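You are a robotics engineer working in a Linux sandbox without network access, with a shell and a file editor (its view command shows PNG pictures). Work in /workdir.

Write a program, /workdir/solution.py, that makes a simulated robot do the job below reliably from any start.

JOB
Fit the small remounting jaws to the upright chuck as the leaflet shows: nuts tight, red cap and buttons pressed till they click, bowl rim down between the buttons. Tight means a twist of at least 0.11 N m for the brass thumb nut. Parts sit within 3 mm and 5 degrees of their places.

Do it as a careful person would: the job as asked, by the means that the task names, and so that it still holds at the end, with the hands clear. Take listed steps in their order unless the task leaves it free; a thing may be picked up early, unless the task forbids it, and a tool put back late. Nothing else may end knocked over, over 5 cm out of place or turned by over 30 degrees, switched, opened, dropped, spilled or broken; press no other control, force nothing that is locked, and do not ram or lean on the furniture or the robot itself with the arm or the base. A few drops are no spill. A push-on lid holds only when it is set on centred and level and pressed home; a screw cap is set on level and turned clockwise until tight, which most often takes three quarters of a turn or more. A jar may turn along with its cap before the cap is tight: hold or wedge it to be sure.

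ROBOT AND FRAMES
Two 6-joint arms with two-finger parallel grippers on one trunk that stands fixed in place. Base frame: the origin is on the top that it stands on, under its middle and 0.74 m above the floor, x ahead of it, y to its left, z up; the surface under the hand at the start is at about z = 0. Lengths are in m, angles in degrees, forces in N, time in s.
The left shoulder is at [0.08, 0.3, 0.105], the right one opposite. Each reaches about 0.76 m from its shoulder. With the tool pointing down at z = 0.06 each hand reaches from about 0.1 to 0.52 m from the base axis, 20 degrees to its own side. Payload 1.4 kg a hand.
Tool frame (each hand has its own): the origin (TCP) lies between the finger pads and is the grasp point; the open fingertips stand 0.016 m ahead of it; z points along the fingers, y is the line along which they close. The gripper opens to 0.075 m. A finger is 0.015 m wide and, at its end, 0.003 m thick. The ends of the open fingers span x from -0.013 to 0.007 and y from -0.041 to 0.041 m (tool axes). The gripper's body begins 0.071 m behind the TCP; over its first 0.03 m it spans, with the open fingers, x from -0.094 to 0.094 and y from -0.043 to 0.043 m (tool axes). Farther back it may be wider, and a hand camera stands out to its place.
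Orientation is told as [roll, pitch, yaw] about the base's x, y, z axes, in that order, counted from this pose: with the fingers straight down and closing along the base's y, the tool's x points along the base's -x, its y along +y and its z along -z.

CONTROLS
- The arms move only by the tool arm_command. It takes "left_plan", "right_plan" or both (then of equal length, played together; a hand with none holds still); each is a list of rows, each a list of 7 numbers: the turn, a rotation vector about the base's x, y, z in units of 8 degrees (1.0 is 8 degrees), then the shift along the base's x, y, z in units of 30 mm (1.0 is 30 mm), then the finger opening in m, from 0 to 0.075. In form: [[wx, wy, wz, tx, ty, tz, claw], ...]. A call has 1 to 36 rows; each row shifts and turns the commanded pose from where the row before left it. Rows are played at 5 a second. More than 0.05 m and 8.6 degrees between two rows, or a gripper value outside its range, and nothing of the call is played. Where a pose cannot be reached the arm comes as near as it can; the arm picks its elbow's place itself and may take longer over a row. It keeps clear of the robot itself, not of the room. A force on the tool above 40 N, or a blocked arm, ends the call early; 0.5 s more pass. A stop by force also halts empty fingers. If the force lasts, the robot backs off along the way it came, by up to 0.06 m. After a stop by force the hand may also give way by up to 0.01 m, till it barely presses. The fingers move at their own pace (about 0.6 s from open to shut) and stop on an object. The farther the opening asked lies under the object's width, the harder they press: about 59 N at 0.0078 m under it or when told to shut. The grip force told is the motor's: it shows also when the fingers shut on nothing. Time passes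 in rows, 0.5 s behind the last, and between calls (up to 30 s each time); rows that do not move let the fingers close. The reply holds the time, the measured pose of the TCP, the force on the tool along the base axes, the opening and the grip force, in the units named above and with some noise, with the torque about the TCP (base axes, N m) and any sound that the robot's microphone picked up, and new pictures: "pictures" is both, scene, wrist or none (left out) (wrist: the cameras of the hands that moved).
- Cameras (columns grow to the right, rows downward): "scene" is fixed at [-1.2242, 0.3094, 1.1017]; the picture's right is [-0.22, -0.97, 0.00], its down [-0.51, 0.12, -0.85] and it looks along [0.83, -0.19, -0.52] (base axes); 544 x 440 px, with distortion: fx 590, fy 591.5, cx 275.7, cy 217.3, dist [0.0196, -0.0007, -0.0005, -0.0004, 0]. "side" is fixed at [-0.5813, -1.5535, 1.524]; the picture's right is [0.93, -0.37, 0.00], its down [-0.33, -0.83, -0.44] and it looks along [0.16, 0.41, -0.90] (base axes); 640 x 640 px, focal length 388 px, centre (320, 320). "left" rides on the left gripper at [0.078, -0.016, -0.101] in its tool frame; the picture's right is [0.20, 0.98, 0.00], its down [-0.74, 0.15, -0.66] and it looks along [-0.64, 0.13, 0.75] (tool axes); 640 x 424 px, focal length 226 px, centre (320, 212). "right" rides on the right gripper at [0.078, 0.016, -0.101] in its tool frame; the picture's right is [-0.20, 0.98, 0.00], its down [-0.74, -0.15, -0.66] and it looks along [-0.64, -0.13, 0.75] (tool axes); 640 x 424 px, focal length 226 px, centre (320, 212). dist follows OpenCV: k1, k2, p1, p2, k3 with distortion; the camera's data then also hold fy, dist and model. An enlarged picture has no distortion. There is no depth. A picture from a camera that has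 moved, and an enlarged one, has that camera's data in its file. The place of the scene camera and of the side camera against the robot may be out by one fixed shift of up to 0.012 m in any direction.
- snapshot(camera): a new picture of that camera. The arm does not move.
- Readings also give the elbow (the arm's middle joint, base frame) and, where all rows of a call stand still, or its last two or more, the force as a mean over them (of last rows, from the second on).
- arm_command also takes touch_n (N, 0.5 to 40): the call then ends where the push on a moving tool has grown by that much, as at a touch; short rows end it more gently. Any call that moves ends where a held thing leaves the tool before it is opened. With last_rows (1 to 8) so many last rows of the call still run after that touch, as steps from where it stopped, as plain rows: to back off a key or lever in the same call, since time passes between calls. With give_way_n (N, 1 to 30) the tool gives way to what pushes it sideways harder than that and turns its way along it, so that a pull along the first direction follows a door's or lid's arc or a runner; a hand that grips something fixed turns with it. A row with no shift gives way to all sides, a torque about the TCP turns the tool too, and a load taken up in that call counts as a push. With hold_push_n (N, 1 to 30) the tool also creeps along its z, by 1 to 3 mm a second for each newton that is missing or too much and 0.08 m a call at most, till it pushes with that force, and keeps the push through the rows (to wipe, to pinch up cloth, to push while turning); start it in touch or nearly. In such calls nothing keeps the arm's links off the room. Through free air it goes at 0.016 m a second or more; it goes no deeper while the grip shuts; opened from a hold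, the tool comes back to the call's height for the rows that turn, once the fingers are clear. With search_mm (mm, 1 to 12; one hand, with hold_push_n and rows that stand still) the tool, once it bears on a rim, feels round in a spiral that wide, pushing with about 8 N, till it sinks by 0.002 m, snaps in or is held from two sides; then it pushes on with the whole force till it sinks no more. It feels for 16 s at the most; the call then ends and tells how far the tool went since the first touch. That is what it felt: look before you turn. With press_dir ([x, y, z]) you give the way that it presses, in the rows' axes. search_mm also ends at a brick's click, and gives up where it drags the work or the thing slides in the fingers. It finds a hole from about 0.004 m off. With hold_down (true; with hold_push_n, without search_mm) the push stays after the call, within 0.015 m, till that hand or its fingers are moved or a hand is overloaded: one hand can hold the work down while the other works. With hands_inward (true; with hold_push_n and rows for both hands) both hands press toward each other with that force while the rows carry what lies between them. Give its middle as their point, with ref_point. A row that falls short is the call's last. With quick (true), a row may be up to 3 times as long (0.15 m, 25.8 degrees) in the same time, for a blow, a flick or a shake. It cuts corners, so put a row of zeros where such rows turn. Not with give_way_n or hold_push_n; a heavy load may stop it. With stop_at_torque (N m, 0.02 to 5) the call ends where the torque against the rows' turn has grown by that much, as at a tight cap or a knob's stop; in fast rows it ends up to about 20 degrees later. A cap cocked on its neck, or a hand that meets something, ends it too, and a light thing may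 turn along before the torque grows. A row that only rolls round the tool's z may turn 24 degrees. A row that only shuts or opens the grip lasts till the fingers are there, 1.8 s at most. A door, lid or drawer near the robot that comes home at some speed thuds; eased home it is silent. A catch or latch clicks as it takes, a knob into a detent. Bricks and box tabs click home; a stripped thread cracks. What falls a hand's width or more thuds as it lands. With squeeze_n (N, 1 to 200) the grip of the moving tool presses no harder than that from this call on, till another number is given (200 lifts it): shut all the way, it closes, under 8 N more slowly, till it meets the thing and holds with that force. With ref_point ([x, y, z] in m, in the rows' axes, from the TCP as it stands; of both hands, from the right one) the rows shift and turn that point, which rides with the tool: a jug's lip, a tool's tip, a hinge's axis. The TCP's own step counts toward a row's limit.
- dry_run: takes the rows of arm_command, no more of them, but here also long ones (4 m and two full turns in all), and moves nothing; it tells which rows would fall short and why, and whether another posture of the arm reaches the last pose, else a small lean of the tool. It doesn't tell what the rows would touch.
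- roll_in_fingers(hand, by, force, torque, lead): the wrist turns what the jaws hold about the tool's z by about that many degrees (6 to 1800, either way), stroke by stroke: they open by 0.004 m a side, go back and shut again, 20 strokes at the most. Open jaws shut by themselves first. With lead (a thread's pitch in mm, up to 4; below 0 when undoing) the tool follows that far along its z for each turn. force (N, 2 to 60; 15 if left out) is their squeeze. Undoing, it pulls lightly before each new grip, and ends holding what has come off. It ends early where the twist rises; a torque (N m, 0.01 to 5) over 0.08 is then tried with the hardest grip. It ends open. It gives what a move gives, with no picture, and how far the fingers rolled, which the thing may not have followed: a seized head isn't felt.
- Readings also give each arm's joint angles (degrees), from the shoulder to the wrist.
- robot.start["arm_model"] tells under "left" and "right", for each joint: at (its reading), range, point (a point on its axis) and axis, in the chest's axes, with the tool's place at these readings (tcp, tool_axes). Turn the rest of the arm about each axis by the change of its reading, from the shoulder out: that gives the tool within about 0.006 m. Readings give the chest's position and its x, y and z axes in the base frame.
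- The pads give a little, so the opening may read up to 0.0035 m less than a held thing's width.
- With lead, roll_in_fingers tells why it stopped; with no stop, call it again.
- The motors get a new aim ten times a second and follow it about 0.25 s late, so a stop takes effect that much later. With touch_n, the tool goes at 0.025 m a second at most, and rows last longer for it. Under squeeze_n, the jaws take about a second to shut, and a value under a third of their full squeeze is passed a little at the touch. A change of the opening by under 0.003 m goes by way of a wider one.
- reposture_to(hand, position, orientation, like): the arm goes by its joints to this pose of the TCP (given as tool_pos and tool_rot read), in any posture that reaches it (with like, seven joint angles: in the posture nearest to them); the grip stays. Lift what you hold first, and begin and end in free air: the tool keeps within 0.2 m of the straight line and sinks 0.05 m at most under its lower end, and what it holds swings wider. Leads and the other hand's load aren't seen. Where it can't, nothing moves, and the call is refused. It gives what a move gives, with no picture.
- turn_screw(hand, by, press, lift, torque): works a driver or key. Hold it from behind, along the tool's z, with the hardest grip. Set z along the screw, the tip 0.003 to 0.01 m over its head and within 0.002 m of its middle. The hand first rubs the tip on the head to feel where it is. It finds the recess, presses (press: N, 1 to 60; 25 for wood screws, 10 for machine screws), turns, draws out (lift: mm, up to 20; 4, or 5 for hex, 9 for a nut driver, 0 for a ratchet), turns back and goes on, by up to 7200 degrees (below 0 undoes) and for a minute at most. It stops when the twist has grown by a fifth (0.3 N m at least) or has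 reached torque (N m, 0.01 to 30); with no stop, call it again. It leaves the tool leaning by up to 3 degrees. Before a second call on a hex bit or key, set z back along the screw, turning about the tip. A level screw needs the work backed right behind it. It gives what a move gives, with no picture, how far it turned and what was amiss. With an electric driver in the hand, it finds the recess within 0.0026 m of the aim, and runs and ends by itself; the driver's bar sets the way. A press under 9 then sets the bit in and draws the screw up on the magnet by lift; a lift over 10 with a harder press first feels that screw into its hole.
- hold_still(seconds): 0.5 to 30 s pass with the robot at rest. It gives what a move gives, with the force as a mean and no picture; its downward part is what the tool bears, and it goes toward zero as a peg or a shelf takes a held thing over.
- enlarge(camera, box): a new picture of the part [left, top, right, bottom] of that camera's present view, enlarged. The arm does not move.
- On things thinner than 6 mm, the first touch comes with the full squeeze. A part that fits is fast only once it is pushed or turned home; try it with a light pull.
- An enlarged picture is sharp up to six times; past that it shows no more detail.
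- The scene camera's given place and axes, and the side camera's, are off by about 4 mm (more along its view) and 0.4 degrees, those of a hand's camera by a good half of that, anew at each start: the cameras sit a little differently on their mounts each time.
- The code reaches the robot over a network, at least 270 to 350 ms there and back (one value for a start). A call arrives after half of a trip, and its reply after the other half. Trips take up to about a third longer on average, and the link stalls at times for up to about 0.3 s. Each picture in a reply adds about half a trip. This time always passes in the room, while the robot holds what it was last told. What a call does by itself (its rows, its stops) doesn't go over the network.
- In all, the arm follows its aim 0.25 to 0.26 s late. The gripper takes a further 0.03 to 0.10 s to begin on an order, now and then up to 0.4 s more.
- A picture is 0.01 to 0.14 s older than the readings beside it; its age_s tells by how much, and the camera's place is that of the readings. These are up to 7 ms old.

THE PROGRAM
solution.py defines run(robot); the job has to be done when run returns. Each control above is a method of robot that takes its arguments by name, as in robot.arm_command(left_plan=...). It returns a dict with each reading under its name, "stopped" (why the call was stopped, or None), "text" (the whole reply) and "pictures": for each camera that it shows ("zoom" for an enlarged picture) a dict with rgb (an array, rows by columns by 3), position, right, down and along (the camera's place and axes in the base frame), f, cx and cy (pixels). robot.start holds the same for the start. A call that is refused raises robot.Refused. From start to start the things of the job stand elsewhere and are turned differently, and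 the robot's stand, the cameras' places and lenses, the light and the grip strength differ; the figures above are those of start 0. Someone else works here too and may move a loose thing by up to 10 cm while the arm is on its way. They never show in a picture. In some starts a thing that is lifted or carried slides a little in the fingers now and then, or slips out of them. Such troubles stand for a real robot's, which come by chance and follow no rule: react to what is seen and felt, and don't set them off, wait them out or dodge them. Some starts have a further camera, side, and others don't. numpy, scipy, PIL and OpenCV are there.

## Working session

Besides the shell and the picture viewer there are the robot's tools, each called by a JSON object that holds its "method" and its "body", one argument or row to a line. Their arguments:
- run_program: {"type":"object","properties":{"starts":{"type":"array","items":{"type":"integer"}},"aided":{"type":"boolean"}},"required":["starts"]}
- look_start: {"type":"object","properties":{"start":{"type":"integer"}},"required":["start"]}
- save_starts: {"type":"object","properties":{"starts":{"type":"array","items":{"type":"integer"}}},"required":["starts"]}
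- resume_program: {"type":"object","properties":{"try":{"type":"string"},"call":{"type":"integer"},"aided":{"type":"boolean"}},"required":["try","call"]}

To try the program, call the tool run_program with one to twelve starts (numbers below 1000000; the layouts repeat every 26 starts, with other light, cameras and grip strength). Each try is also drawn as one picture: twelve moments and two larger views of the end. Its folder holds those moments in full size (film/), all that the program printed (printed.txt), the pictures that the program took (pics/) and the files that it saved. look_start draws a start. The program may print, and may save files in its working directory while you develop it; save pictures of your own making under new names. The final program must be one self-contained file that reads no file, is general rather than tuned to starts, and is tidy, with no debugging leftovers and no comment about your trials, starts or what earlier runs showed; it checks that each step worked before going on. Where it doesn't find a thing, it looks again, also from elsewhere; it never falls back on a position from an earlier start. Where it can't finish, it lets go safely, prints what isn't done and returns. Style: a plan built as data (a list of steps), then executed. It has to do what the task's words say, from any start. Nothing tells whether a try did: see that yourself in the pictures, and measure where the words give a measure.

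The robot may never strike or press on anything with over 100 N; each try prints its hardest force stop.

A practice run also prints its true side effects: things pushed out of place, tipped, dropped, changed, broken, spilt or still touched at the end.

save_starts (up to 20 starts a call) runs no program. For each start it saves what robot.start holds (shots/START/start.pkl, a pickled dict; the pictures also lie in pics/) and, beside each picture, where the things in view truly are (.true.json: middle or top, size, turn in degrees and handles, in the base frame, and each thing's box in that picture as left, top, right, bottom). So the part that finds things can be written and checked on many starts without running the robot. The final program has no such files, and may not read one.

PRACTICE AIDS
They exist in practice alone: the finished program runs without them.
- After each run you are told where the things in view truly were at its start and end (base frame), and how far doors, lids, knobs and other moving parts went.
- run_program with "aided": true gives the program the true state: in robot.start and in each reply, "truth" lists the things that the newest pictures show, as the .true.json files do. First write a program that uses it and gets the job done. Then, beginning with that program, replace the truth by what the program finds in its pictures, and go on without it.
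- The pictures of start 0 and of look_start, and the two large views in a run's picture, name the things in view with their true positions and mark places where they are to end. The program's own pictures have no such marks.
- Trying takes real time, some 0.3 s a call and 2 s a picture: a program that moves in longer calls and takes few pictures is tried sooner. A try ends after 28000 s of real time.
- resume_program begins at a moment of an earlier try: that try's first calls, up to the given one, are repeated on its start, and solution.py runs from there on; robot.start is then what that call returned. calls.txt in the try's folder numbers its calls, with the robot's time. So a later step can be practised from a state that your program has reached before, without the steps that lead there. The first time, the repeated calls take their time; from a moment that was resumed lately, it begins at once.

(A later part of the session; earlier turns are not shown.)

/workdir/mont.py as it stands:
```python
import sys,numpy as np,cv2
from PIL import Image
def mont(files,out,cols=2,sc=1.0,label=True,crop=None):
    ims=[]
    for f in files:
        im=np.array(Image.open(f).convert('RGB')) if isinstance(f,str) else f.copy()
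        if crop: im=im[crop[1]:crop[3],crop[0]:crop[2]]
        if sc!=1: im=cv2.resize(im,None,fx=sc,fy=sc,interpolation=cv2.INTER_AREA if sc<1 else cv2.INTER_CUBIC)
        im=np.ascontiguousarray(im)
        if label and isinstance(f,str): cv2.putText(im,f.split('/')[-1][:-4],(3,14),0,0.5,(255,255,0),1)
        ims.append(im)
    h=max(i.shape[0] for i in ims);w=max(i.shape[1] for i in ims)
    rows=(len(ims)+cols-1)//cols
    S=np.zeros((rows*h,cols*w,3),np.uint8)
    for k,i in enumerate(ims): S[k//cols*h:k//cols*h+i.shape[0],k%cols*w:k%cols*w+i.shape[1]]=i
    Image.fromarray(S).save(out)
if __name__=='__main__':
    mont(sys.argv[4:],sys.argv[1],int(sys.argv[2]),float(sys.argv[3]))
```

{"method": "run_program", "body": {
  "starts": [112,113,114,115,116,117,118,119,120,121,122,123]
}}

```text
start 112: the program ran to its end; ended at 1357 s after 728 calls; force stops 0; side effects: none; picture: runs/042_start112/film.png
truly, at the start (base frame, m): small plywood quarter middle [0.2, -0.43, 0.006], turned -21.0 degrees; small plywood quarter middle [0.209, -0.108, 0.006], turned 6.0 degrees; small plywood quarter middle [0.389, -0.408, 0.006], turned -79.0 degrees; small plywood quarter middle [0.194, 0.017, 0.006], turned 14.0 degrees; rough ash bowl middle [0.539, 0.247, 0.032], turned -84.0 degrees; black jaw button middle [0.361, 0.195, 0.021], turned -90.0 degrees; black jaw button middle [0.403, 0.194, 0.021], turned -90.0 degrees; black jaw button middle [0.36, 0.153, 0.021], turned -90.0 degrees; black jaw button middle [0.402, 0.152, 0.021], turned -90.0 degrees; black jaw button middle [0.36, 0.111, 0.021], turned -90.0 degrees; black jaw button middle [0.402, 0.11, 0.021], turned -90.0 degrees; black jaw button middle [0.36, 0.069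, 0.021], turned -90.0 degrees; black jaw button middle [0.402, 0.068, 0.021], turned -90.0 degrees; button board middle [0.36, 0.111, 0.009], turned -90.0 degrees; leaflet middle [0.646, -0.123, 0.133], turned -89.0 degrees; padauk wedge middle [0.363, -0.615, 0.012], turned -90.0 degrees
truly, at the end (base frame, m): small plywood quarter middle [0.406, -0.16, 0.078], turned -90.0 degrees; small plywood quarter middle [0.348, -0.102, 0.078], turned 0.0 degrees; small plywood quarter middle [0.348, -0.218, 0.078], turned -180.0 degrees; small plywood quarter middle [0.29, -0.16, 0.078], turned 90.0 degrees; rough ash bowl middle [0.349, -0.162, 0.116], turned -129.0 degrees; black jaw button middle [0.422, -0.13, 0.087], turned -114.0 degrees; black jaw button middle [0.318, -0.234, 0.087], turned -128.0 degrees
Trouble: a nut doesn't hold in its place
All steps are done.

start 113: the program ran to its end; ended at 1263 s after 658 calls; force stops 0; side effects: none; picture: runs/042_start113/film.png
truly, at the start (base frame, m): small plywood quarter middle [0.204, -0.068, 0.006], turned -34.0 degrees; small plywood quarter middle [0.298, -0.353, 0.006], turned -98.0 degrees; small plywood quarter middle [0.423, -0.357, 0.006], turned -121.0 degrees; small plywood quarter middle [0.199, 0.099, 0.006], turned 100.0 degrees; rough ash bowl middle [0.587, 0.172, 0.032], turned -105.0 degrees; brass thumb nut middle [0.329, 0.165, 0.025], turned -91.0 degrees; black jaw button middle [0.371, 0.165, 0.021], turned -91.0 degrees; black jaw button middle [0.413, 0.164, 0.021], turned -91.0 degrees; brass thumb nut middle [0.329, 0.123, 0.025], turned -91.0 degrees; black jaw button middle [0.371, 0.123, 0.021], turned -91.0 degrees; black jaw button middle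 [0.413, 0.122, 0.021], turned -91.0 degrees; black jaw button middle [0.37, 0.081, 0.021], turned -91.0 degrees; black jaw button middle [0.412, 0.08, 0.021], turned -91.0 degrees; black jaw button middle [0.37, 0.039, 0.021], turned -91.0 degrees; black jaw button middle [0.412, 0.038, 0.021], turned -91.0 degrees; button board middle [0.37, 0.081, 0.009], turned -91.0 degrees
truly, at the end (base frame, m): small plywood quarter middle [0.348, -0.218, 0.078], turned -180.0 degrees; small plywood quarter middle [0.348, -0.102, 0.078], turned 0.0 degrees; small plywood quarter middle [0.406, -0.16, 0.078], turned -89.0 degrees; small plywood quarter middle [0.29, -0.16, 0.078], turned 90.0 degrees; rough ash bowl middle [0.347, -0.159, 0.116], turned -150.0 degrees; black jaw button middle [0.378, -0.086, 0.087], turned -108.0 degrees; black jaw button middle [0.422, -0.129, 0.087], turned -127.0 degrees; black jaw button middle [0.317, -0.234, 0.087], turned -112.0 degrees; black jaw button middle [0.274, -0.191, 0.087], turned -98.0 degrees
Trouble: a quarter is not where it was
All steps are done.

start 114: the program ran to its end; ended at 1534 s after 852 calls; force stops 0; side effects: none; picture: runs/042_start114/film.png
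truly, at the start (base frame, m): small plywood quarter middle [0.185, -0.143, 0.006], turned 18.0 degrees; small plywood quarter middle [0.268, -0.337, 0.006], turned -171.0 degrees; small plywood quarter middle [0.453, -0.202, 0.006], turned -78.0 degrees; small plywood quarter middle [0.464, 0.134, 0.006], turned -67.0 degrees; rough ash bowl middle [0.547, 0.349, 0.032], turned -75.0 degrees; red dust cap middle [0.232, 0.14, 0.023], turned -124.0 degrees; black jaw button middle [0.326, 0.279, 0.021], turned -124.0 degrees; black jaw button middle [0.361, 0.256, 0.021], turned -124.0 degrees; brass thumb nut middle [0.268, 0.268, 0.025], turned -124.0 degrees; black jaw button middle [0.302, 0.244, 0.021], turned -124.0 degrees; black jaw button middle [0.337, 0.221, 0.021], turned -124.0 degrees; brass thumb nut middle [0.244, 0.233, 0.025], turned -124.0 degrees; black jaw button middle [0.279, 0.21, 0.021], turned -124.0 degrees; black jaw button middle [0.314, 0.186, 0.021], turned -124.0 degrees; brass thumb nut middle [0.221, 0.198, 0.025], turned -124.0 degrees; black jaw button middle [0.255, 0.175, 0.021], turned -124.0 degrees
truly, at the end (base frame, m): small plywood quarter middle [0.29, -0.06, 0.078], turned 90.0 degrees; small plywood quarter middle [0.348, -0.118, 0.078], turned -180.0 degrees; small plywood quarter middle [0.406, -0.06, 0.078], turned -89.0 degrees; small plywood quarter middle [0.348, -0.002, 0.078], turned 1.0 degrees; rough ash bowl middle [0.347, -0.059, 0.116], turned -107.0 degrees; red dust cap middle [0.348, -0.06, 0.069], turned -155.0 degrees; black jaw button middle [0.421, -0.029, 0.087], turned -147.0 degrees; black jaw button middle [0.317, -0.134, 0.087], turned -148.0 degrees; brass thumb nut middle [0.394,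 -0.06, 0.091], turned -173.0 degrees; black jaw button middle [0.274, -0.091, 0.087], turned -147.0 degrees; black jaw button middle [0.317, 0.013, 0.087], turned -164.0 degrees; brass thumb nut middle [0.348, -0.014, 0.091], turned -162.0 degrees; black jaw button middle [0.378, 0.014, 0.087], turned -132.0 degrees; black jaw button middle [0.274, -0.03, 0.087], turned -147.0 degrees; brass thumb nut middle [0.348, -0.106, 0.091], turned -142.0 degrees; black jaw button middle [0.379, -0.134, 0.087], turned -178.0 degrees
Trouble: a button doesn't go into its place
All steps are done.

start 115: the program ran to its end; ended at 1392 s after 734 calls; force stops 0; side effects: none; picture: runs/042_start115/film.png
truly, at the start (base frame, m): small plywood quarter middle [0.252, -0.19, 0.006], turned -68.0 degrees; small plywood quarter middle [0.386, -0.306, 0.006], turned -122.0 degrees; small plywood quarter middle [0.501, -0.26, 0.006], turned -90.0 degrees; small plywood quarter middle [0.173, 0.066, 0.006], turned -36.0 degrees; rough ash bowl middle [0.586, 0.323, 0.032], turned -96.0 degrees; red dust cap middle [0.36, 0.094, 0.023], turned -94.0 degrees; brass thumb nut middle [0.33, 0.265, 0.025], turned -94.0 degrees; black jaw button middle [0.372, 0.262, 0.021], turned -94.0 degrees; black jaw button middle [0.414, 0.259, 0.021], turned -94.0 degrees; brass thumb nut middle [0.327, 0.223, 0.025], turned -94.0 degrees; black jaw button middle [0.369, 0.22, 0.021], turned -94.0 degrees; black jaw button middle [0.411, 0.217, 0.021], turned -94.0 degrees; brass thumb nut middle [0.324, 0.181, 0.025], turned -94.0 degrees; black jaw button middle [0.366, 0.178, 0.021], turned -94.0 degrees; black jaw button middle [0.408, 0.175, 0.021], turned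 -94.0 degrees; brass thumb nut middle [0.321, 0.139, 0.025], turned -94.0 degrees
truly, at the end (base frame, m): small plywood quarter middle [0.348, -0.118, 0.078], turned 180.0 degrees; small plywood quarter middle [0.406, -0.06, 0.078], turned -89.0 degrees; small plywood quarter middle [0.29, -0.06, 0.078], turned 90.0 degrees; small plywood quarter middle [0.348, -0.002, 0.078], turned 0.0 degrees; rough ash bowl middle [0.348, -0.061, 0.116], turned -142.0 degrees; red dust cap middle [0.348, -0.06, 0.069], turned -126.0 degrees; brass thumb nut middle [0.302, -0.06, 0.091], turned -155.0 degrees; black jaw button middle [0.421, -0.029, 0.087], turned -132.0 degrees; black jaw button middle [0.317, -0.134, 0.087], turned -146.0 degrees; brass thumb nut middle [0.348, -0.014, 0.091], turned -101.0 degrees; black jaw button middle [0.317, 0.014, 0.087], turned -133.0 degrees; black jaw button middle [0.378, 0.014, 0.087], turned -117.0 degrees; brass thumb nut middle [0.394, -0.06, 0.091], turned -111.0 degrees; black jaw button middle [0.422, -0.09, 0.087], turned -118.0 degrees; black jaw button middle [0.275, -0.091, 0.087], turned -132.0 degrees; brass thumb nut middle [0.348, -0.106, 0.091], turned -83.0 degrees
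All steps are done.

start 116: the program ran to its end; ended at 1539 s after 833 calls; force stops 0; side effects: none; picture: runs/042_start116/film.png
truly, at the start (base frame, m): small plywood quarter middle [0.143, -0.162, 0.006], turned 128.0 degrees; small plywood quarter middle [0.324, -0.236, 0.006], turned -110.0 degrees; small plywood quarter middle [0.437, -0.316, 0.006], turned -96.0 degrees; small plywood quarter middle [0.466, 0.178, 0.006], turned -100.0 degrees; rough ash bowl middle [0.399, 0.381, 0.032], turned -107.0 degrees; red dust cap middle [0.273, 0.04, 0.023], turned -84.0 degrees; brass thumb nut middle [0.214, 0.203, 0.025], turned -84.0 degrees; black jaw button middle [0.256, 0.207, 0.021], turned -84.0 degrees; black jaw button middle [0.298, 0.212, 0.021], turned -84.0 degrees; brass thumb nut middle [0.218, 0.161, 0.025], turned -84.0 degrees; black jaw button middle [0.26, 0.165, 0.021], turned -84.0 degrees; black jaw button middle [0.302, 0.17, 0.021], turned -84.0 degrees; brass thumb nut middle [0.223, 0.119, 0.025], turned -84.0 degrees; black jaw button middle [0.265, 0.124, 0.021], turned -84.0 degrees; black jaw button middle [0.306, 0.128, 0.021], turned -84.0 degrees; brass thumb nut middle [0.227, 0.077, 0.025], turned -84.0 degrees
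truly, at the end (base frame, m): small plywood quarter middle [0.29, -0.06, 0.078], turned 91.0 degrees; small plywood quarter middle [0.406, -0.06, 0.078], turned -89.0 degrees; small plywood quarter middle [0.348, -0.118, 0.078], turned -179.0 degrees; small plywood quarter middle [0.348, -0.002, 0.078], turned 1.0 degrees; rough ash bowl middle [0.347, -0.06, 0.116], turned 180.0 degrees; black jaw button middle [0.317, 0.013, 0.087], turned -104.0 degrees; black jaw button middle [0.274, -0.03, 0.087], turned -119.0 degrees; black jaw button middle [0.422, -0.029, 0.087], turned -105.0 degrees; black jaw button middle [0.378, 0.014, 0.087], turned -90.0 degrees; black jaw button middle [0.275, -0.091, 0.087], turned -119.0 degrees; black jaw button middle [0.318, -0.134, 0.087], turned -104.0 degrees; black jaw button middle [0.422, -0.09, 0.087], turned -121.0 degrees
Trouble: a quarter is not where it was
Trouble: a nut doesn't hold in its place
All steps are done.

start 117: the program ran to its end; ended at 497 s after 294 calls; force stops 0; side effects: none; picture: runs/042_start117/film.png
truly, at the start (base frame, m): small plywood quarter middle [0.146, -0.188, 0.006], turned 4.0 degrees; small plywood quarter middle [0.299, -0.244, 0.006], turned -96.0 degrees; small plywood quarter middle [0.401, -0.26, 0.006], turned -90.0 degrees; small plywood quarter middle [0.368, 0.193, 0.006], turned -87.0 degrees; rough ash bowl middle [0.504, 0.3, 0.032], turned -96.0 degrees; button board middle [0.231, 0.189, 0.009], turned -85.0 degrees; leaflet middle [0.543, -0.06, 0.133], turned -90.0 degrees; walnut floor disc middle [0.403, -0.55, 0.012], turned -90.0 degrees; padauk wedge middle [0.263, -0.515, 0.012], turned -90.0 degrees; maple wedge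 middle [0.193, -0.515, 0.012], turned -90.0 degrees; maple wedge middle [0.263, -0.6, 0.012], turned -90.0 degrees; walnut wedge middle [0.193, -0.6, 0.012], turned -90.0 degrees
truly, at the end (base frame, m): small plywood quarter middle [0.248, -0.118, 0.078], turned 180.0 degrees; small plywood quarter middle [0.306, -0.06, 0.078], turned -90.0 degrees; small plywood quarter middle [0.19, -0.06, 0.078], turned 90.0 degrees; small plywood quarter middle [0.248, -0.002, 0.078], turned 0.0 degrees; rough ash bowl middle [0.504, 0.3, 0.032], turned -96.0 degrees; red dust cap middle [0.248, -0.06, 0.069], turned -101.0 degrees; brass thumb nut middle [0.202, -0.06, 0.097], turned -100.0 degrees; brass thumb nut middle [0.294, -0.06, 0.097], turned 40.0 degrees; brass thumb nut middle [0.248, -0.106, 0.097], turned -162.0 degrees
Trouble: the left hand can't get there
Trouble: the left hand can't get there
Trouble: the left hand can't get there
Trouble: the left hand can't get there
Trouble: the left hand can't get there
Trouble: the left hand can't get there
Trouble: the right hand can't get there
Trouble: the left hand can't get there
Trouble: the left hand can't get there
Trouble: the left hand can't get there
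Trouble: the left hand can't get there
Trouble: the right hand can't get there
Trouble: the left hand can't get there
Trouble: the left hand can't get there
Trouble: the left hand can't get there
Trouble: the right hand can't get there
Trouble: the left hand can't get there
Trouble: the left hand can't get there
Trouble: the left hand can't get there
Trouble: the left hand can't get there
Trouble: the right hand can't get there
Trouble: the left hand can't get there
Trouble: the right hand can't get there
Trouble: the left hand can't get there
Trouble: the left hand can't get there
Gave up: the trouble doesn't go away. Not done: start the four thumb nuts on the studs; screw the nuts tight; press the eight buttons into the outermost holes; set the bowl rim down between the buttons

start 118: the program ran to its end; ended at 1464 s after 777 calls; force stops 0; side effects: none; picture: runs/042_start118/film.png
truly, at the start (base frame, m): small plywood quarter middle [0.144, -0.162, 0.006], turned 169.0 degrees; small plywood quarter middle [0.397, -0.254, 0.006], turned 155.0 degrees; small plywood quarter middle [0.452, -0.063, 0.006], turned 109.0 degrees; small plywood quarter middle [0.459, 0.142, 0.006], turned -60.0 degrees; rough ash bowl middle [0.449, 0.335, 0.032], turned -107.0 degrees; red dust cap middle [0.178, -0.007, 0.023], turned -123.0 degrees; brass thumb nut middle [0.234, 0.157, 0.025], turned -123.0 degrees; black jaw button middle [0.269, 0.134, 0.021], turned -123.0 degrees; black jaw button middle [0.305, 0.111, 0.021], turned -123.0 degrees; brass thumb nut middle [0.211, 0.121, 0.025], turned -123.0 degrees; black jaw button middle [0.246, 0.099, 0.021], turned -123.0 degrees; black jaw button middle [0.282, 0.076, 0.021],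 turned -123.0 degrees; brass thumb nut middle [0.188, 0.086, 0.025], turned -123.0 degrees; black jaw button middle [0.224, 0.063, 0.021], turned -123.0 degrees; black jaw button middle [0.259, 0.04, 0.021], turned -123.0 degrees; brass thumb nut middle [0.165, 0.051, 0.025], turned -123.0 degrees
truly, at the end (base frame, m): small plywood quarter middle [0.29, -0.06, 0.078], turned 90.0 degrees; small plywood quarter middle [0.406, -0.06, 0.078], turned -89.0 degrees; small plywood quarter middle [0.348, -0.118, 0.078], turned -180.0 degrees; small plywood quarter middle [0.348, -0.002, 0.078], turned 1.0 degrees; rough ash bowl middle [0.348, -0.059, 0.116], turned -167.0 degrees; red dust cap middle [0.348, -0.06, 0.069], turned -139.0 degrees; brass thumb nut middle [0.394, -0.06, 0.091], turned -158.0 degrees; black jaw button middle [0.421, -0.029, 0.087], turned -145.0 degrees; black jaw button middle [0.317, 0.013, 0.087], turned -129.0 degrees; brass thumb nut middle [0.348, -0.014, 0.091], turned -127.0 degrees; black jaw button middle [0.422, -0.09, 0.087], turned -160.0 degrees; black jaw button middle [0.274, -0.03, 0.087], turned -131.0 degrees; brass thumb nut middle [0.302, -0.06, 0.091], turned -133.0 degrees; black jaw button middle [0.318, -0.134, 0.087], turned -146.0 degrees; black jaw button middle [0.378, 0.014, 0.087], turned -115.0 degrees; brass thumb nut middle [0.348, -0.106, 0.091], turned -146.0 degrees
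Trouble: a quarter is not where it was
Trouble: a nut doesn't hold in its place
All steps are done.

start 119: the program ran to its end; ended at 1336 s after 689 calls; force stops 0; side effects: none; picture: runs/042_start119/film.png
truly, at the start (base frame, m): small plywood quarter middle [0.159, -0.399, 0.006], turned -175.0 degrees; small plywood quarter middle [0.315, -0.351, 0.006], turned 118.0 degrees; small plywood quarter middle [0.469, -0.36, 0.006], turned -84.0 degrees; small plywood quarter middle [0.428, 0.055, 0.006], turned -82.0 degrees; rough ash bowl middle [0.541, 0.245, 0.032], turned -96.0 degrees; button board middle [0.28, 0.128, 0.009], turned -79.0 degrees; leaflet middle [0.643, -0.16, 0.133], turned -90.0 degrees; padauk wedge middle [0.363, -0.615, 0.012], turned -90.0 degrees; maple wedge middle [0.293, -0.615, 0.012], turned -90.0 degrees; walnut floor disc middle [0.503, -0.65, 0.012], turned -90.0 degrees; maple wedge middle [0.363, -0.7, 0.012], turned -90.0 degrees; walnut wedge middle [0.293, -0.7, 0.012], turned -90.0 degrees
truly, at the end (base frame, m): small plywood quarter middle [0.29, -0.16, 0.078], turned 90.0 degrees; small plywood quarter middle [0.348, -0.218, 0.078], turned 180.0 degrees; small plywood quarter middle [0.348, -0.102, 0.078], turned 0.0 degrees; small plywood quarter middle [0.406, -0.16, 0.078], turned -89.0 degrees; rough ash bowl middle [0.349, -0.16, 0.116], turned -142.0 degrees; black jaw button middle [0.422, -0.129, 0.087], turned -116.0 degrees; black jaw button middle [0.317, -0.234, 0.087], turned -132.0 degrees
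All steps are done.

start 120: the program ran to its end; ended at 1443 s after 723 calls; force stops 0; side effects: none; picture: runs/042_start120/film.png
truly, at the start (base frame, m): small plywood quarter middle [0.126, -0.01, 0.006], turned -118.0 degrees; small plywood quarter middle [0.482, 0.15, 0.006], turned -94.0 degrees; small plywood quarter middle [0.217, 0.269, 0.006], turned 176.0 degrees; small plywood quarter middle [0.47, 0.417, 0.006], turned -82.0 degrees; rough ash bowl middle [0.574, 0.625, 0.032], turned -101.0 degrees; red dust cap middle [0.343, 0.422, 0.023], turned -56.0 degrees; brass thumb nut middle [0.204, 0.553, 0.025], turned 145.0 degrees; black jaw button middle [0.248, 0.562, 0.021], turned -56.0 degrees; black jaw button middle [0.283, 0.585, 0.021], turned -56.0 degrees; brass thumb nut middle [0.237, 0.503, 0.025], turned -56.0 degrees; black jaw button middle [0.272, 0.527, 0.021], turned -56.0 degrees; black jaw button middle [0.307, 0.55, 0.021], turned -56.0 degrees; brass thumb nut middle [0.261, 0.468, 0.025], turned -56.0 degrees; black jaw button middle [0.296, 0.492, 0.021], turned -56.0 degrees; black jaw button middle [0.33, 0.515, 0.021], turned -56.0 degrees; brass thumb nut middle [0.284, 0.434, 0.025], turned -56.0 degrees
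truly, at the end (base frame, m): small plywood quarter middle [0.406, 0.24, 0.078], turned -90.0 degrees; small plywood quarter middle [0.348, 0.298, 0.078], turned 0.0 degrees; small plywood quarter middle [0.29, 0.24, 0.078], turned 90.0 degrees; small plywood quarter middle [0.348, 0.182, 0.078], turned -180.0 degrees; rough ash bowl middle [0.348, 0.24, 0.116], turned -147.0 degrees; red dust cap middle [0.348, 0.24, 0.069], turned -101.0 degrees; brass thumb nut middle [0.348, 0.286, 0.091], turned 103.0 degrees; black jaw button middle [0.422, 0.27, 0.087], turned -124.0 degrees; black jaw button middle [0.318, 0.166, 0.087], turned -138.0 degrees; brass thumb nut middle [0.348, 0.194, 0.091], turned -140.0 degrees; black jaw button middle [0.422, 0.209, 0.087], turned -124.0 degrees; black jaw button middle [0.274, 0.209, 0.087], turned -124.0 degrees; brass thumb nut middle [0.394, 0.24, 0.091], turned -124.0 degrees; black jaw button middle [0.274, 0.271, 0.087], turned -109.0 degrees; black jaw button middle [0.379, 0.314, 0.087], turned -109.0 degrees; brass thumb nut middle [0.302, 0.24, 0.091], turned -74.0 degrees
Trouble: the left hand stopped: stopped in row 8 (left hand): the held thing left the tool; the commanded pose is now the measured one
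All steps are done.

start 121: the program ran to its end; ended at 1389 s after 729 calls; force stops 0; side effects: none; picture: runs/042_start121/film.png
truly, at the start (base frame, m): small plywood quarter middle [0.151, -0.145, 0.006], turned -141.0 degrees; small plywood quarter middle [0.471, -0.151, 0.006], turned -93.0 degrees; small plywood quarter middle [0.494, -0.325, 0.006], turned -97.0 degrees; small plywood quarter middle [0.424, 0.049, 0.006], turned -78.0 degrees; rough ash bowl middle [0.539, 0.246, 0.032], turned -84.0 degrees; red dust cap middle [0.283, -0.029, 0.023], turned -87.0 degrees; brass thumb nut middle [0.232, 0.137, 0.025], turned -87.0 degrees; black jaw button middle [0.274, 0.139, 0.021], turned -87.0 degrees; black jaw button middle [0.316, 0.141, 0.021], turned -87.0 degrees; brass thumb nut middle [0.235, 0.095, 0.025], turned -87.0 degrees; black jaw button middle [0.276, 0.097, 0.021], turned -87.0 degrees; black jaw button middle [0.318, 0.1, 0.021], turned -87.0 degrees; brass thumb nut middle [0.237, 0.053, 0.025], turned -87.0 degrees; black jaw button middle [0.279, 0.055, 0.021], turned -87.0 degrees; black jaw button middle [0.321, 0.058, 0.021], turned -87.0 degrees; brass thumb nut middle [0.239, 0.011, 0.025], turned -87.0 degrees
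truly, at the end (base frame, m): small plywood quarter middle [0.29, -0.16, 0.078], turned 90.0 degrees; small plywood quarter middle [0.348, -0.218, 0.078], turned -180.0 degrees; small plywood quarter middle [0.348, -0.102, 0.078], turned 0.0 degrees; small plywood quarter middle [0.406, -0.16, 0.078], turned -90.0 degrees; rough ash bowl middle [0.348, -0.16, 0.116], turned -144.0 degrees; black jaw button middle [0.422, -0.191, 0.087], turned -140.0 degrees; black jaw button middle [0.317, -0.086, 0.087], turned -115.0 degrees; black jaw button middle [0.422, -0.13, 0.087], turned -126.0 degrees; black jaw button middle [0.379, -0.234, 0.087], turned -126.0 degrees; black jaw button middle [0.274, -0.191, 0.087], turned -110.0 degrees; black jaw button middle [0.379, -0.086, 0.087], turned -110.0 degrees; black jaw button middle [0.317, -0.234, 0.087], turned -126.0 degrees; black jaw button middle [0.274, -0.13, 0.087], turned -95.0 degrees
All steps are done.

start 122: the program ran to its end; ended at 1419 s after 772 calls; force stops 0; side effects: none; picture: runs/042_start122/film.png
truly, at the start (base frame, m): small plywood quarter middle [0.126, -0.099, 0.006], turned 95.0 degrees; small plywood quarter middle [0.321, -0.134, 0.006], turned -101.0 degrees; small plywood quarter middle [0.474, -0.165, 0.006], turned -89.0 degrees; small plywood quarter middle [0.496, 0.143, 0.006], turned -88.0 degrees; rough ash bowl middle [0.555, 0.428, 0.032], turned -114.0 degrees; black jaw button middle [0.31, 0.262, 0.021], turned -62.0 degrees; black jaw button middle [0.33, 0.224, 0.021], turned -62.0 degrees; padauk wedge middle [0.363, -0.415, 0.012], turned -90.0 degrees; button board middle [0.273, 0.242, 0.009], turned -62.0 degrees; maple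 wedge middle [0.293, -0.415, 0.012], turned -90.0 degrees; walnut floor disc middle [0.503, -0.45, 0.012], turned -90.0 degrees; maple wedge middle [0.363, -0.5, 0.012], turned -90.0 degrees; walnut wedge middle [0.293, -0.5, 0.012], turned -90.0 degrees; leaflet middle [0.648, 0.048, 0.133], turned -89.0 degrees
truly, at the end (base frame, m): small plywood quarter middle [0.29, 0.04, 0.078], turned 90.0 degrees; small plywood quarter middle [0.348, -0.018, 0.078], turned -179.0 degrees; small plywood quarter middle [0.406, 0.04, 0.078], turned -90.0 degrees; small plywood quarter middle [0.348, 0.098, 0.078], turned 0.0 degrees; rough ash bowl middle [0.348, 0.042, 0.116], turned 172.0 degrees; black jaw button middle [0.378, 0.114, 0.087], turned -100.0 degrees; black jaw button middle [0.421, 0.071, 0.087], turned -84.0 degrees; black jaw button middle [0.318, -0.034, 0.087], turned -99.0 degrees; black jaw button middle [0.274, 0.01, 0.087], turned -100.0 degrees
All steps are done.

start 123: the program ran to its end; ended at 1303 s after 710 calls; force stops 0; side effects: none; picture: runs/042_start123/film.png
truly, at the start (base frame, m): small plywood quarter middle [0.252, -0.322, 0.006], turned 23.0 degrees; small plywood quarter middle [0.388, -0.376, 0.006], turned -94.0 degrees; small plywood quarter middle [0.485, -0.353, 0.006], turned -90.0 degrees; small plywood quarter middle [0.17, 0.077, 0.006], turned 156.0 degrees; rough ash bowl middle [0.563, 0.222, 0.032], turned -80.0 degrees; red dust cap middle [0.361, 0.025, 0.023], turned -88.0 degrees; brass thumb nut middle [0.292, 0.202, 0.025], turned -1.0 degrees; black jaw button middle [0.354, 0.193, 0.021], turned -88.0 degrees; black jaw button middle [0.396, 0.195, 0.021], turned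 -88.0 degrees; brass thumb nut middle [0.314, 0.149, 0.025], turned -88.0 degrees; black jaw button middle [0.356, 0.151, 0.021], turned -88.0 degrees; black jaw button middle [0.398, 0.153, 0.021], turned -88.0 degrees; brass thumb nut middle [0.315, 0.107, 0.025], turned -88.0 degrees; black jaw button middle [0.357, 0.109, 0.021], turned -88.0 degrees; black jaw button middle [0.399, 0.111, 0.021], turned -88.0 degrees; brass thumb nut middle [0.302, 0.054, 0.025], turned -103.0 degrees
truly, at the end (base frame, m): small plywood quarter middle [0.29, -0.16, 0.078], turned 90.0 degrees; small plywood quarter middle [0.406, -0.16, 0.078], turned -89.0 degrees; small plywood quarter middle [0.348, -0.218, 0.078], turned 180.0 degrees; small plywood quarter middle [0.348, -0.102, 0.078], turned 0.0 degrees; rough ash bowl middle [0.349, -0.161, 0.116], turned -126.0 degrees; black jaw button middle [0.317, -0.086, 0.087], turned -107.0 degrees; black jaw button middle [0.274, -0.13, 0.087], turned -108.0 degrees; black jaw button middle [0.421, -0.129, 0.087], turned -141.0 degrees; black jaw button middle [0.378, -0.086, 0.087], turned -127.0 degrees; black jaw button middle [0.378, -0.234, 0.087], turned -157.0 degrees; black jaw button middle [0.422, -0.19, 0.087], turned -142.0 degrees; black jaw button middle [0.317, -0.234, 0.087], turned -112.0 degrees; black jaw button middle [0.274, -0.191, 0.087], turned -142.0 degrees
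Trouble: a button is not where it was
Trouble: a button is not where it was
All steps are done.
```

```bash
cd /workdir; cat lg.sh; ./lg.sh 042_start117 | cut -c1-330 | tail -75 | head -60; ls runs/042_start117 | head -80 | tr '\n' ' '
```

```text
#!/bin/bash
# lg.sh run : the events of a try
grep -E "DROP|TROUBLE|GIVEUP|found|PICK|SET DOWN|SHOVE|shoved|stopover|STEP|confirm .* False|VISIT|Trace|Error" runs/$1/log.txt | grep -v "deliberate" | awk '/STEP/{p=1} p' | sed 's/ q \[.*//; s/ q\([01]\.[0-9]*\) n\([0-9]*\).*/ q\1 n\2/; s/; the commanded pose.*//; s/  */ /g; s/^ //; s/\[ /[/g; s/\. / /g; s/\.\]/]/g; s/^\(.*VISIT [a-z]* [^]]*]\).*/\1/' | cut -d' ' -f2- | cut -c1-100
#12 STEP cap
#12 PICK right cap [240 99 23] lean 0 tilt 5
#36 STEP quarter
#36 PICK right quarter [141 -191 6] lean 0 tilt -5
#63 PICK right quarter [293 -249 6] lean 0 tilt 5
#89 PICK right quarter [395 -268 6] lean 0 tilt -5
#117 PICK left quarter [372 183 6] lean 0 tilt 5
#139 STEP nut
#139 PICK right nut [196 138 25] lean 0 tilt 12
#164 PICK right nut [181 179 25] lean 0 tilt 20
#188 PICK left nut [191 221 25] lean 0 tilt 12
#217 PICK left nut [169 274 25] lean 0 tilt 12
#218 TROUBLE the left hand can't get there
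#220 PICK left nut [169 274 25] lean 0 tilt 12
#221 TROUBLE the left hand can't get there
#223 PICK left nut [169 274 25] lean 0 tilt 20
#224 TROUBLE the left hand can't get there
#226 PICK left nut [169 274 25] lean 0 tilt 20
#227 TROUBLE the left hand can't get there
#229 PICK left nut [169 274 25] lean 0 tilt 5
#230 TROUBLE the left hand can't get there
#232 PICK left nut [169 274 25] lean 0 tilt 5
#233 TROUBLE the left hand can't get there
#235 PICK right nut [169 274 25] lean 0 tilt 34
#237 TROUBLE the right hand can't get there
#239 PICK left nut [169 274 25] lean 0 tilt 5
#240 TROUBLE the left hand can't get there
#242 PICK left nut [169 274 25] lean 0 tilt 5
#243 TROUBLE the left hand can't get there
#245 PICK left nut [169 274 25] lean 0 tilt 12
#246 TROUBLE the left hand can't get there
#248 PICK left nut [169 274 25] lean 0 tilt 12
#249 TROUBLE the left hand can't get there
#251 PICK right nut [169 274 25] lean 0 tilt 41
#252 TROUBLE the right hand can't get there
#254 PICK left nut [169 274 25] lean 0 tilt 20
#255 TROUBLE the left hand can't get there
#257 PICK left nut [169 274 25] lean 0 tilt 12
#258 TROUBLE the left hand can't get there
#260 PICK left nut [169 274 25] lean 0 tilt 27
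#261 TROUBLE the left hand can't get there
#263 PICK right nut [169 274 25] lean 0 tilt 34
#264 TROUBLE the right hand can't get there
#266 PICK left nut [169 274 25] lean 0 tilt 5
#267 TROUBLE the left hand can't get there
#269 PICK left nut [169 274 25] lean 0 tilt 5
#270 TROUBLE the left hand can't get there
#272 PICK left nut [169 274 25] lean 0 tilt 20
#273 TROUBLE the left hand can't get there
#275 PICK left nut [169 274 25] lean 0 tilt 5
#277 TROUBLE the left hand can't get there
#279 PICK right nut [169 274 25] lean 0 tilt 34
#280 TROUBLE the right hand can't get there
#282 PICK left nut [169 274 25] lean 0 tilt 27
#283 TROUBLE the left hand can't get there
#285 PICK right nut [169 274 25] lean 0 tilt 41
#286 TROUBLE the right hand can't get there
#288 PICK left nut [169 274 25] lean 0 tilt 5
#289 TROUBLE the left hand can't get there
#291 PICK left nut [169 274 25] lean 0 tilt 12
calls.txt film film.png log.txt m0028_lined.jpg m0036_put.jpg m0057_lined.jpg m0063_put.jpg m0083_lined.jpg m0089_put.jpg m0111_lined.jpg m0117_put.jpg m0133_lined.jpg m0139_put.jpg m0156_lined.jpg m0164_put.jpg m0180_lined.jpg m0188_put.jpg m0209_lined.jpg m0217_put.jpg m0218_pickfail.jpg pick0218.pkl pick0221.pkl pick0224.pkl pick0227.pkl pick0230.pkl pick0233.pkl pick0237.pkl pick0240.pkl pick0243.pkl pick0246.pkl pick0249.pkl pick0252.pkl pick0255.pkl pick0258.pkl pick0261.pkl pick0264.pkl pick0267.pkl pick0270.pkl pick0273.pkl pick0277.pkl pick0280.pkl pick0283.pkl pick0286.pkl pick0289.pkl pick0292.pkl pics printed.txt solution.py step_cap_12.pkl step_nut_139.pkl step_quarter_36.pkl trouble0218.pkl trouble0221.pkl trouble0224.pkl trouble0227.pkl trouble0230.pkl trouble0233.pkl trouble0237.pkl trouble0240.pkl trouble0243.pkl trouble0246.pkl trouble0249.pkl trouble0252.pkl trouble0255.pkl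 trouble0258.pkl trouble0261.pkl trouble0264.pkl trouble0267.pkl trouble0270.pkl trouble0273.pkl trouble0277.pkl trouble0280.pkl trouble0283.pkl trouble0286.pkl trouble0289.pkl trouble0292.pkl 
```

View /workdir/runs/042_start117/film.png

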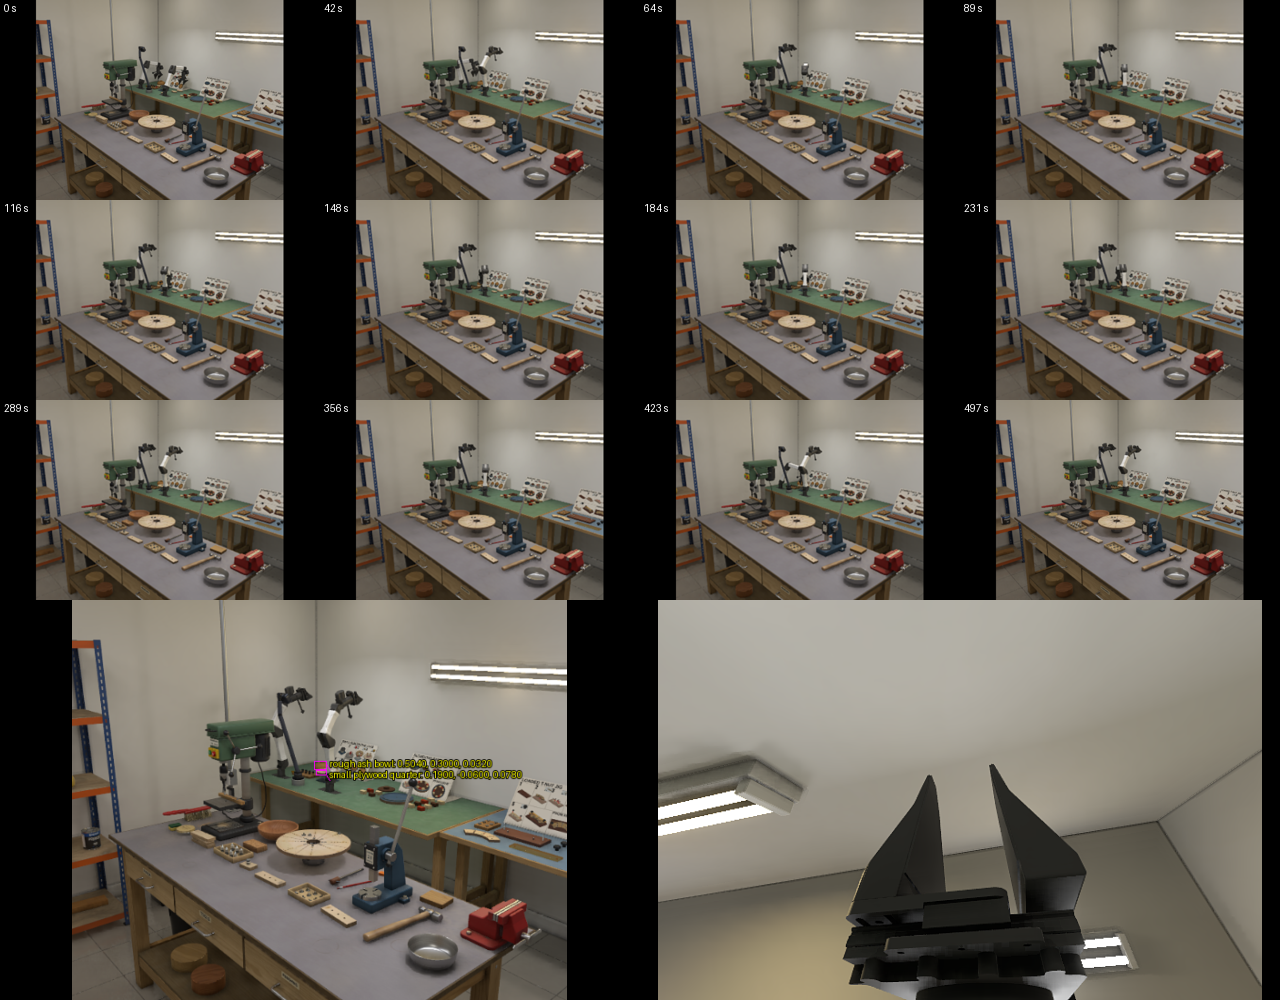

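```bash
cd /workdir && awk '/#217 PICK/{p=1} p' runs/042_start117/log.txt | grep -E "PICK|<<" | cut -c1-520 | head -52
```

```text
 424.6 #217 PICK left nut [169. 274.  25.] lean 0 tilt 12 q [ -9. -36.  58. -20.  12.  85.] real 996
 424.6 #218    << ["left hand would fall short: row 32 (row 32: the arm would meet the robot's body; short by 0.023 m and 0.0 degrees; no clear posture reaches the last pose from here; it does with the tool turned by [-8.0, 13.0, 3.0] degrees about the base axes)"]
 428.2 #220 PICK left nut [169. 274.  25.] lean 0 tilt 12 q [-13. -36.  58. -19. -12. -91.] real 1001
 428.2 #221    << ["left hand would fall short: row 19 (row 19: the arm would meet the robot's body; short by 0.024 m and 0.0 degrees; no clear posture reaches the last pose from here; it does with the tool turned by [3.0, 14.0, -3.0] degrees about the base axes)"]
 430.7 #223 PICK left nut [169. 274.  25.] lean 0 tilt 20 q [-21. -34.  57. -18.  20.  97.] real 1005
 430.7 #224    << ['left hand would fall short: row 26, 32 (row 26: joint 4 at its end (1 is at the shoulder); short by 0.007 m and 4.0 degrees; no clear posture reaches the last pose from here; it does with the tool turned by [-8.0, 12.0, 4.0] degrees about the base axes)']
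 433.2 #226 PICK left nut [169. 274.  25.] lean 0 tilt 20 q [  -1.  -33.   57.  -16.  -19. -103.] real 1009
 433.2 #227    << ['left hand would fall short: row 13, 14 (row 13: joint 4 at its end (1 is at the shoulder); short by 0.005 m and 1.0 degrees; no clear posture reaches the last pose from here; it does with the tool turned by [3.0, 14.0, -5.0] degrees about the base axes)']
 435.6 #229 PICK left nut [169. 274.  25.] lean 0 tilt 5 q [  1. -35.  58. -22.   5.  75.] real 1012
 435.6 #230    << ["left hand would fall short: row 31 (row 31: the arm would meet the robot's body; short by 0.031 m and 0.0 degrees; no clear posture reaches the last pose from here; it does with the tool turned by [-8.0, 13.0, 1.0] degrees about the base axes)"]
 438.0 #232 PICK left nut [169. 274.  25.] lean 0 tilt 5 q [-23. -34.  58. -23.  -4. -66.] real 1017
 438.0 #233    << ["left hand would fall short: row 19 (row 19: the arm would meet the robot's body; short by 0.028 m and 0.0 degrees; no clear posture reaches the last pose from here; it does with the tool turned by [0.0, 15.0, -1.0] degrees about the base axes)"]
 440.4 #235 PICK right nut [169. 274.  25.] lean 0 tilt 34 q [ 81.  51. -38. -50.  -1.  -7.] real 1021
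 445.7 #237    << ['right hand would fall short: row 30 (row 30: the arm would meet the other arm; short by 0.011 m and 0.0 degrees; no clear posture reaches the last pose from here; it does with the tool turned by [4.0, 11.0, 9.0] degrees about the base axes)']
 448.6 #239 PICK left nut [169. 274.  25.] lean 0 tilt 5 q [-20. -32.  57. -26.  -3. -39.] real 1032
 448.6 #240    << ["left hand would fall short: row 22 (row 22: the arm would meet the robot's body; short by 0.027 m and 0.0 degrees; no clear posture reaches the last pose from here; it does with the tool turned by [-8.0, 13.0, -1.0] degrees about the base axes)"]
 451.0 #242 PICK left nut [169. 274.  25.] lean 0 tilt 5 q [ -2. -32.  57. -26.   4.  48.] real 1036
 451.0 #243    << ["left hand would fall short: row 21, 22 (row 21: the arm would meet the robot's body; short by 0.008 m and 1.0 degrees; no clear posture reaches the last pose from here; it does with the tool turned by [-11.0, 10.0, 1.0] degrees about the base axes)"]
 453.5 #245 PICK left nut [169. 274.  25.] lean 0 tilt 12 q [-13. -37.  58. -22. -11. -75.] real 1039
 453.5 #246    << ["left hand would fall short: row 22, 23 (row 22: the arm would meet the robot's body; short by 0.018 m and 4.0 degrees; no clear posture reaches the last pose from here; it does with the tool turned by [0.0, 15.0, -3.0] degrees about the base axes)"]
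 456.0 #248 PICK left nut [169. 274.  25.] lean 0 tilt 12 q [ -9. -35.  57. -18.  12. 100.] real 1043
 456.0 #249    << ["left hand would fall short: row 22, 24 (row 22: the arm would meet the robot's body; short by 0.004 m and 1.0 degrees; no clear posture reaches the last pose from here; it does with the tool turned by [0.0, 15.0, 3.0] degrees about the base axes)"]
 458.5 #251 PICK right nut [169. 274.  25.] lean 0 tilt 41 q [ 81.  44. -22. -66.  -2.  -7.] real 1047
 458.5 #252    << ['right hand would fall short: row 30 (row 30: the arm would meet the other arm; short by 0.026 m and 0.0 degrees; no clear posture reaches the last pose from here; it does with the tool turned by [-8.0, 10.0, 8.0] degrees about the base axes)']
 461.1 #254 PICK left nut [169. 274.  25.] lean 0 tilt 20 q [-21. -38.  59. -21.  20.  82.] real 1050
 461.1 #255    << ["left hand would fall short: row 21, 22, 23 (row 21: the arm would meet the robot's body; short by 0.012 m and 4.0 degrees; no clear posture reaches the last pose from here; it does with the tool turned by [7.0, 12.0, 5.0] degrees about the base axes)"]
 463.7 #257 PICK left nut [169. 274.  25.] lean 0 tilt 12 q [ -13.  -35.   57.  -17.  -11. -106.] real 1054
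 463.7 #258    << ["left hand would fall short: row 24, 25, 26 (row 24: the arm would meet the robot's body; short by 0.016 m and 7.0 degrees; no clear posture reaches the last pose from here; it does with the tool turned by [7.0, 13.0, -3.0] degrees about the base axes)"]
 466.2 #260 PICK left nut [169. 274.  25.] lean 0 tilt 27 q [  10.  -34.   58.  -17.  -26. -100.] real 1057
 466.2 #261    << ['left hand would fall short: row 17, 18, 19, 20, 21 (row 17: joint 4 at its end (1 is at the shoulder); short by 0.025 m and 6.0 degrees; no clear posture reaches the last pose from here; it does with the tool turned by [-1.0, 13.0, -7.0] degrees about the base axes)']
 468.7 #263 PICK right nut [169. 274.  25.] lean 0 tilt 34 q [ 79.  52. -39. -49.   8.   7.] real 1060
 468.7 #264    << ['right hand would fall short: row 31 (row 31: the arm would meet the other arm; short by 0.03 m and 0.0 degrees; no clear posture reaches the last pose from here; it does with the tool turned by [11.0, 8.0, 6.0] degrees about the base axes)']
 471.2 #266 PICK left nut [169. 274.  25.] lean 0 tilt 5 q [-24. -36.  58. -21.  -4. -80.] real 1066
 471.2 #267    << ["left hand would fall short: row 25 (row 25: the arm would meet the robot's body; short by 0.023 m and 0.0 degrees; no clear posture reaches the last pose from here; it does with the tool turned by [4.0, 15.0, -1.0] degrees about the base axes)"]
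 473.9 #269 PICK left nut [169. 274.  25.] lean 0 tilt 5 q [  0. -33.  57. -24.   5.  61.] real 1070
 473.9 #270    << ["left hand would fall short: row 21, 22 (row 21: the arm would meet the robot's body; short by 0.016 m and 3.0 degrees; no clear posture reaches the last pose from here; it does with the tool turned by [-4.0, 14.0, 1.0] degrees about the base axes)"]
 477.0 #272 PICK left nut [169. 274.  25.] lean 0 tilt 20 q [ -1. -37.  58. -19. -19. -88.] real 1074
 477.0 #273    << ['left hand would fall short: row 20, 26 (row 20: joint 4 at its end (1 is at the shoulder); short by 0.009 m and 2.0 degrees; no clear posture reaches the last pose from here; it does with the tool turned by [0.0, 14.0, -5.0] degrees about the base axes)']
 479.5 #275 PICK left nut [169. 274.  25.] lean 0 tilt 5 q [  2. -36.  59. -20.   6.  89.] real 1078
 481.6 #277    << ["left hand would fall short: row 23, 24, 25 (row 23: the arm would meet the robot's body; short by 0.004 m and 1.0 degrees; no clear posture reaches the last pose from here; it does with the tool turned by [0.0, 15.0, 1.0] degrees about the base axes)"]
 484.0 #279 PICK right nut [169. 274.  25.] lean 0 tilt 34 q [ 82.  53. -42. -46. -10. -21.] real 1084
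 484.0 #280    << ['right hand would fall short: row 29, 30, 31 (row 29: the arm would meet the other arm; short by 0.013 m and 1.0 degrees; no clear posture reaches the last pose from here; it does with the tool turned by [7.0, 10.0, 9.0] degrees about the base axes)']
 486.5 #282 PICK left nut [169. 274.  25.] lean 0 tilt 27 q [-31. -31.  56. -15.  26. 109.] real 1087
 486.5 #283    << ['left hand would fall short: row 16, 17, 18, 19, 20 (row 16: joint 4 at its end (1 is at the shoulder); short by 0.026 m and 6.0 degrees; no clear posture reaches the last pose from here; it does with the tool turned by [-8.0, 12.0, 5.0] degrees about the base axes)']
 489.0 #285 PICK right nut [169. 274.  25.] lean 0 tilt 41 q [ 78.  44. -23. -65.  10.   6.] real 1090
 489.0 #286    << ['right hand would fall short: row 30 (row 30: the arm would meet the other arm; short by 0.012 m and 0.0 degrees; no clear posture reaches the last pose from here; it does with the tool turned by [1.0, 11.0, 11.0] degrees about the base axes)']
 491.4 #288 PICK left nut [169. 274.  25.] lean 0 tilt 5 q [-22. -33.  57. -25.  -3. -52.] real 1093
 491.4 #289    << ["left hand would fall short: row 21, 22 (row 21: the arm would meet the robot's body; short by 0.008 m and 1.0 degrees; no clear posture reaches the last pose from here; it does with the tool turned by [-4.0, 14.0, -1.0] degrees about the base axes)"]
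 494.1 #291 PICK left nut [169. 274.  25.] lean 0 tilt 12 q [ -9. -37.  58. -23.  12.  70.] real 1096
 494.1 #292    << ["left hand would fall short: row 20, 21, 22 (row 20: the arm would meet the robot's body; short by 0.005 m and 1.0 degrees; no clear posture reaches the last pose from here; it does with the tool turned by [-4.0, 14.0, 3.0] degrees about the base axes)"]
```

```bash
cd /workdir && ls -la x runs | grep -v "^total" | awk '{print $NF}' | tr '\n' ' ' | cut -c1-3000; echo; grep -l "dry_run" x/*.py t*.py old/* 2>/dev/null; cat devv.py
```

```text
runs: . .. 002_start1 004_start3 005_start3 006_start3 006_start8 007_start11 007_start14 007_start16 007_start2 007_start23 007_start9 008_start3 009_start3 010_start3 011_start3 011_start8 012_start3 013_start3 014_start0 014_start1 014_start10 014_start11 014_start2 014_start3 014_start4 014_start5 014_start6 014_start7 014_start8 014_start9 015_start3 015_start6 016_start6 017_start6 018_start0 019_start0 020_start3 021_start3 022_start2 023_start0 023_start4 023_start6 023_start7 024_start0 024_start10 024_start3 024_start4 024_start6 024_start7 025_start0 026_start1 026_start11 026_start12 026_start13 026_start14 026_start15 026_start16 026_start17 026_start2 026_start5 026_start8 026_start9 027_start16 028_start16 028_start18 028_start19 028_start20 028_start21 028_start22 028_start23 028_start24 028_start25 028_start28 028_start39 028_start41 029_start21 030_start13 030_start20 031_start22 032_start16 033_start22 034_start12 034_start20 034_start21 034_start3 035_start21 036_start21 037_start100 037_start101 037_start102 037_start103 037_start104 037_start105 037_start106 037_start107 037_start108 037_start109 037_start110 037_start111 038_start106 039_start12 039_start20 039_start3 039_start9 040_start3 041_start3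 042_start112 042_start113 042_start114 042_start115 042_start116 042_start117 042_start118 042_start119 042_start120 042_start121 042_start122 042_start123  x: . .. dev.py e1.py e2.py e3.py e4.py e5.py e6.py e7.py e8.py e9.py survey.py 

x/dev.py
x/e3.py
x/e6.py
import glob as _g
for _f in sorted(_g.glob('/workdir/src/[a-h]_*.py')): exec(compile(open(_f).read(),_f,'exec'))
import pickle,glob,json,time,sys
from mont import mont
np.set_printoptions(precision=2,suppress=True,linewidth=200)
U=np.r_[[DEG]*3,[MM]*3]
def draw(pic,camera,things,others=(),col=(255,0,0),im=None):
    im=np.clip(pic.rgb,0,255).astype(np.uint8).copy() if im is None else im
    if not things: return im
    e,_=visible_edges(camera,things,others)
    for u in pic.project(camera,e.points):
        if pic.inside(u): cv2.circle(im,(int(round(u[0])),int(round(u[1]))),1 if pic.f>300 else 0,col,-1)
    return im
def truth(s):
    T={}
    for f in glob.glob(f'/workdir/shots/{s}/pics/*.true.json'):
        for t in json.load(open(f))['things']: T[(t['name'],tuple(t['centre']))]=t
    return list(T.values())
class Fake:
    def __init__(s,start): s.start=start
class Refused(Exception): pass
import __main__; __main__.Refused=Refused
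```

```bash
cd /workdir && cat x/e6.py; ls runs/035_start21 runs/036_start21 runs/029_start21 | head -40; grep -l "035_start21\|036_start21\|029_start21" t*.py
```

```text
def run(robot):
    R=Rob(robot);f=D.fitter=Fitter(R);w=f.world;Lh,Rh=w.hands
    f.park(Lh);f.park(Rh)
    rng=np.random.default_rng(int(abs(robot.start['right_tool_pos'][2])*1e5));out=[];h=Rh
    while len(out)<900:
        if len(out)==450 and h.claw>.05: h.grip(.035)
        c=[h.foot,h.foot,Lh.foot,np.zeros(3)][rng.integers(4)]
        p=c*[1,1,0]+ring(rng.uniform(.06,.2),rng.uniform(.01,.12),rng.uniform(-np.pi,np.pi,1))[0]
        if p[0]<-.02: continue
        T=shift(*p)@turn(2,rng.uniform(-np.pi,np.pi))@turn(1,-rng.uniform(-15,41)*DEG)@DOWN
        q=joint_angles(h.foot,T)
        if joint_room(q)<3*DEG or gap(tool_pose(h.foot,q),T)[3:].max()>MM: continue
        aims=h.swing(h.aim,tool_pose(h.foot,np.r_[q[0]*.7,.2,-.1,-.6,0,q[5]]))
        aims=aims[::-3][::-1]+h.line(aims[-1],T,.06,.4)
        try: t=robot.dry_run(right_plan=h.rows(aims))['text']
        except robot.Refused as e: continue
        out.append((T,q,h.claw,len(aims),t))
    _pk.dump((out,h.foot,Lh.foot),open('probe.pkl','wb'))
runs/029_start21:
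calls.txt
film
film.png
log.txt
pics
printed.txt
solution.py

runs/035_start21:
calls.txt
film
film.png
log.txt
m0014_lined.jpg
m0020_put.jpg
m0038_lined.jpg
m0044_put.jpg
m0056_settle.jpg
pics
printed.txt
solution.py
step_quarter_0.pkl
trouble0056.pkl

runs/036_start21:
aim0090.pkl
calls.txt
film
film.png
log.txt
m0021_lined.jpg
m0034_lined.jpg
m0040_put.jpg
m0054_lined.jpg
m0060_put.jpg
m0074_lined.jpg
m0080_put.jpg
m0090_aimfail.jpg
m0112_lined.jpg
```

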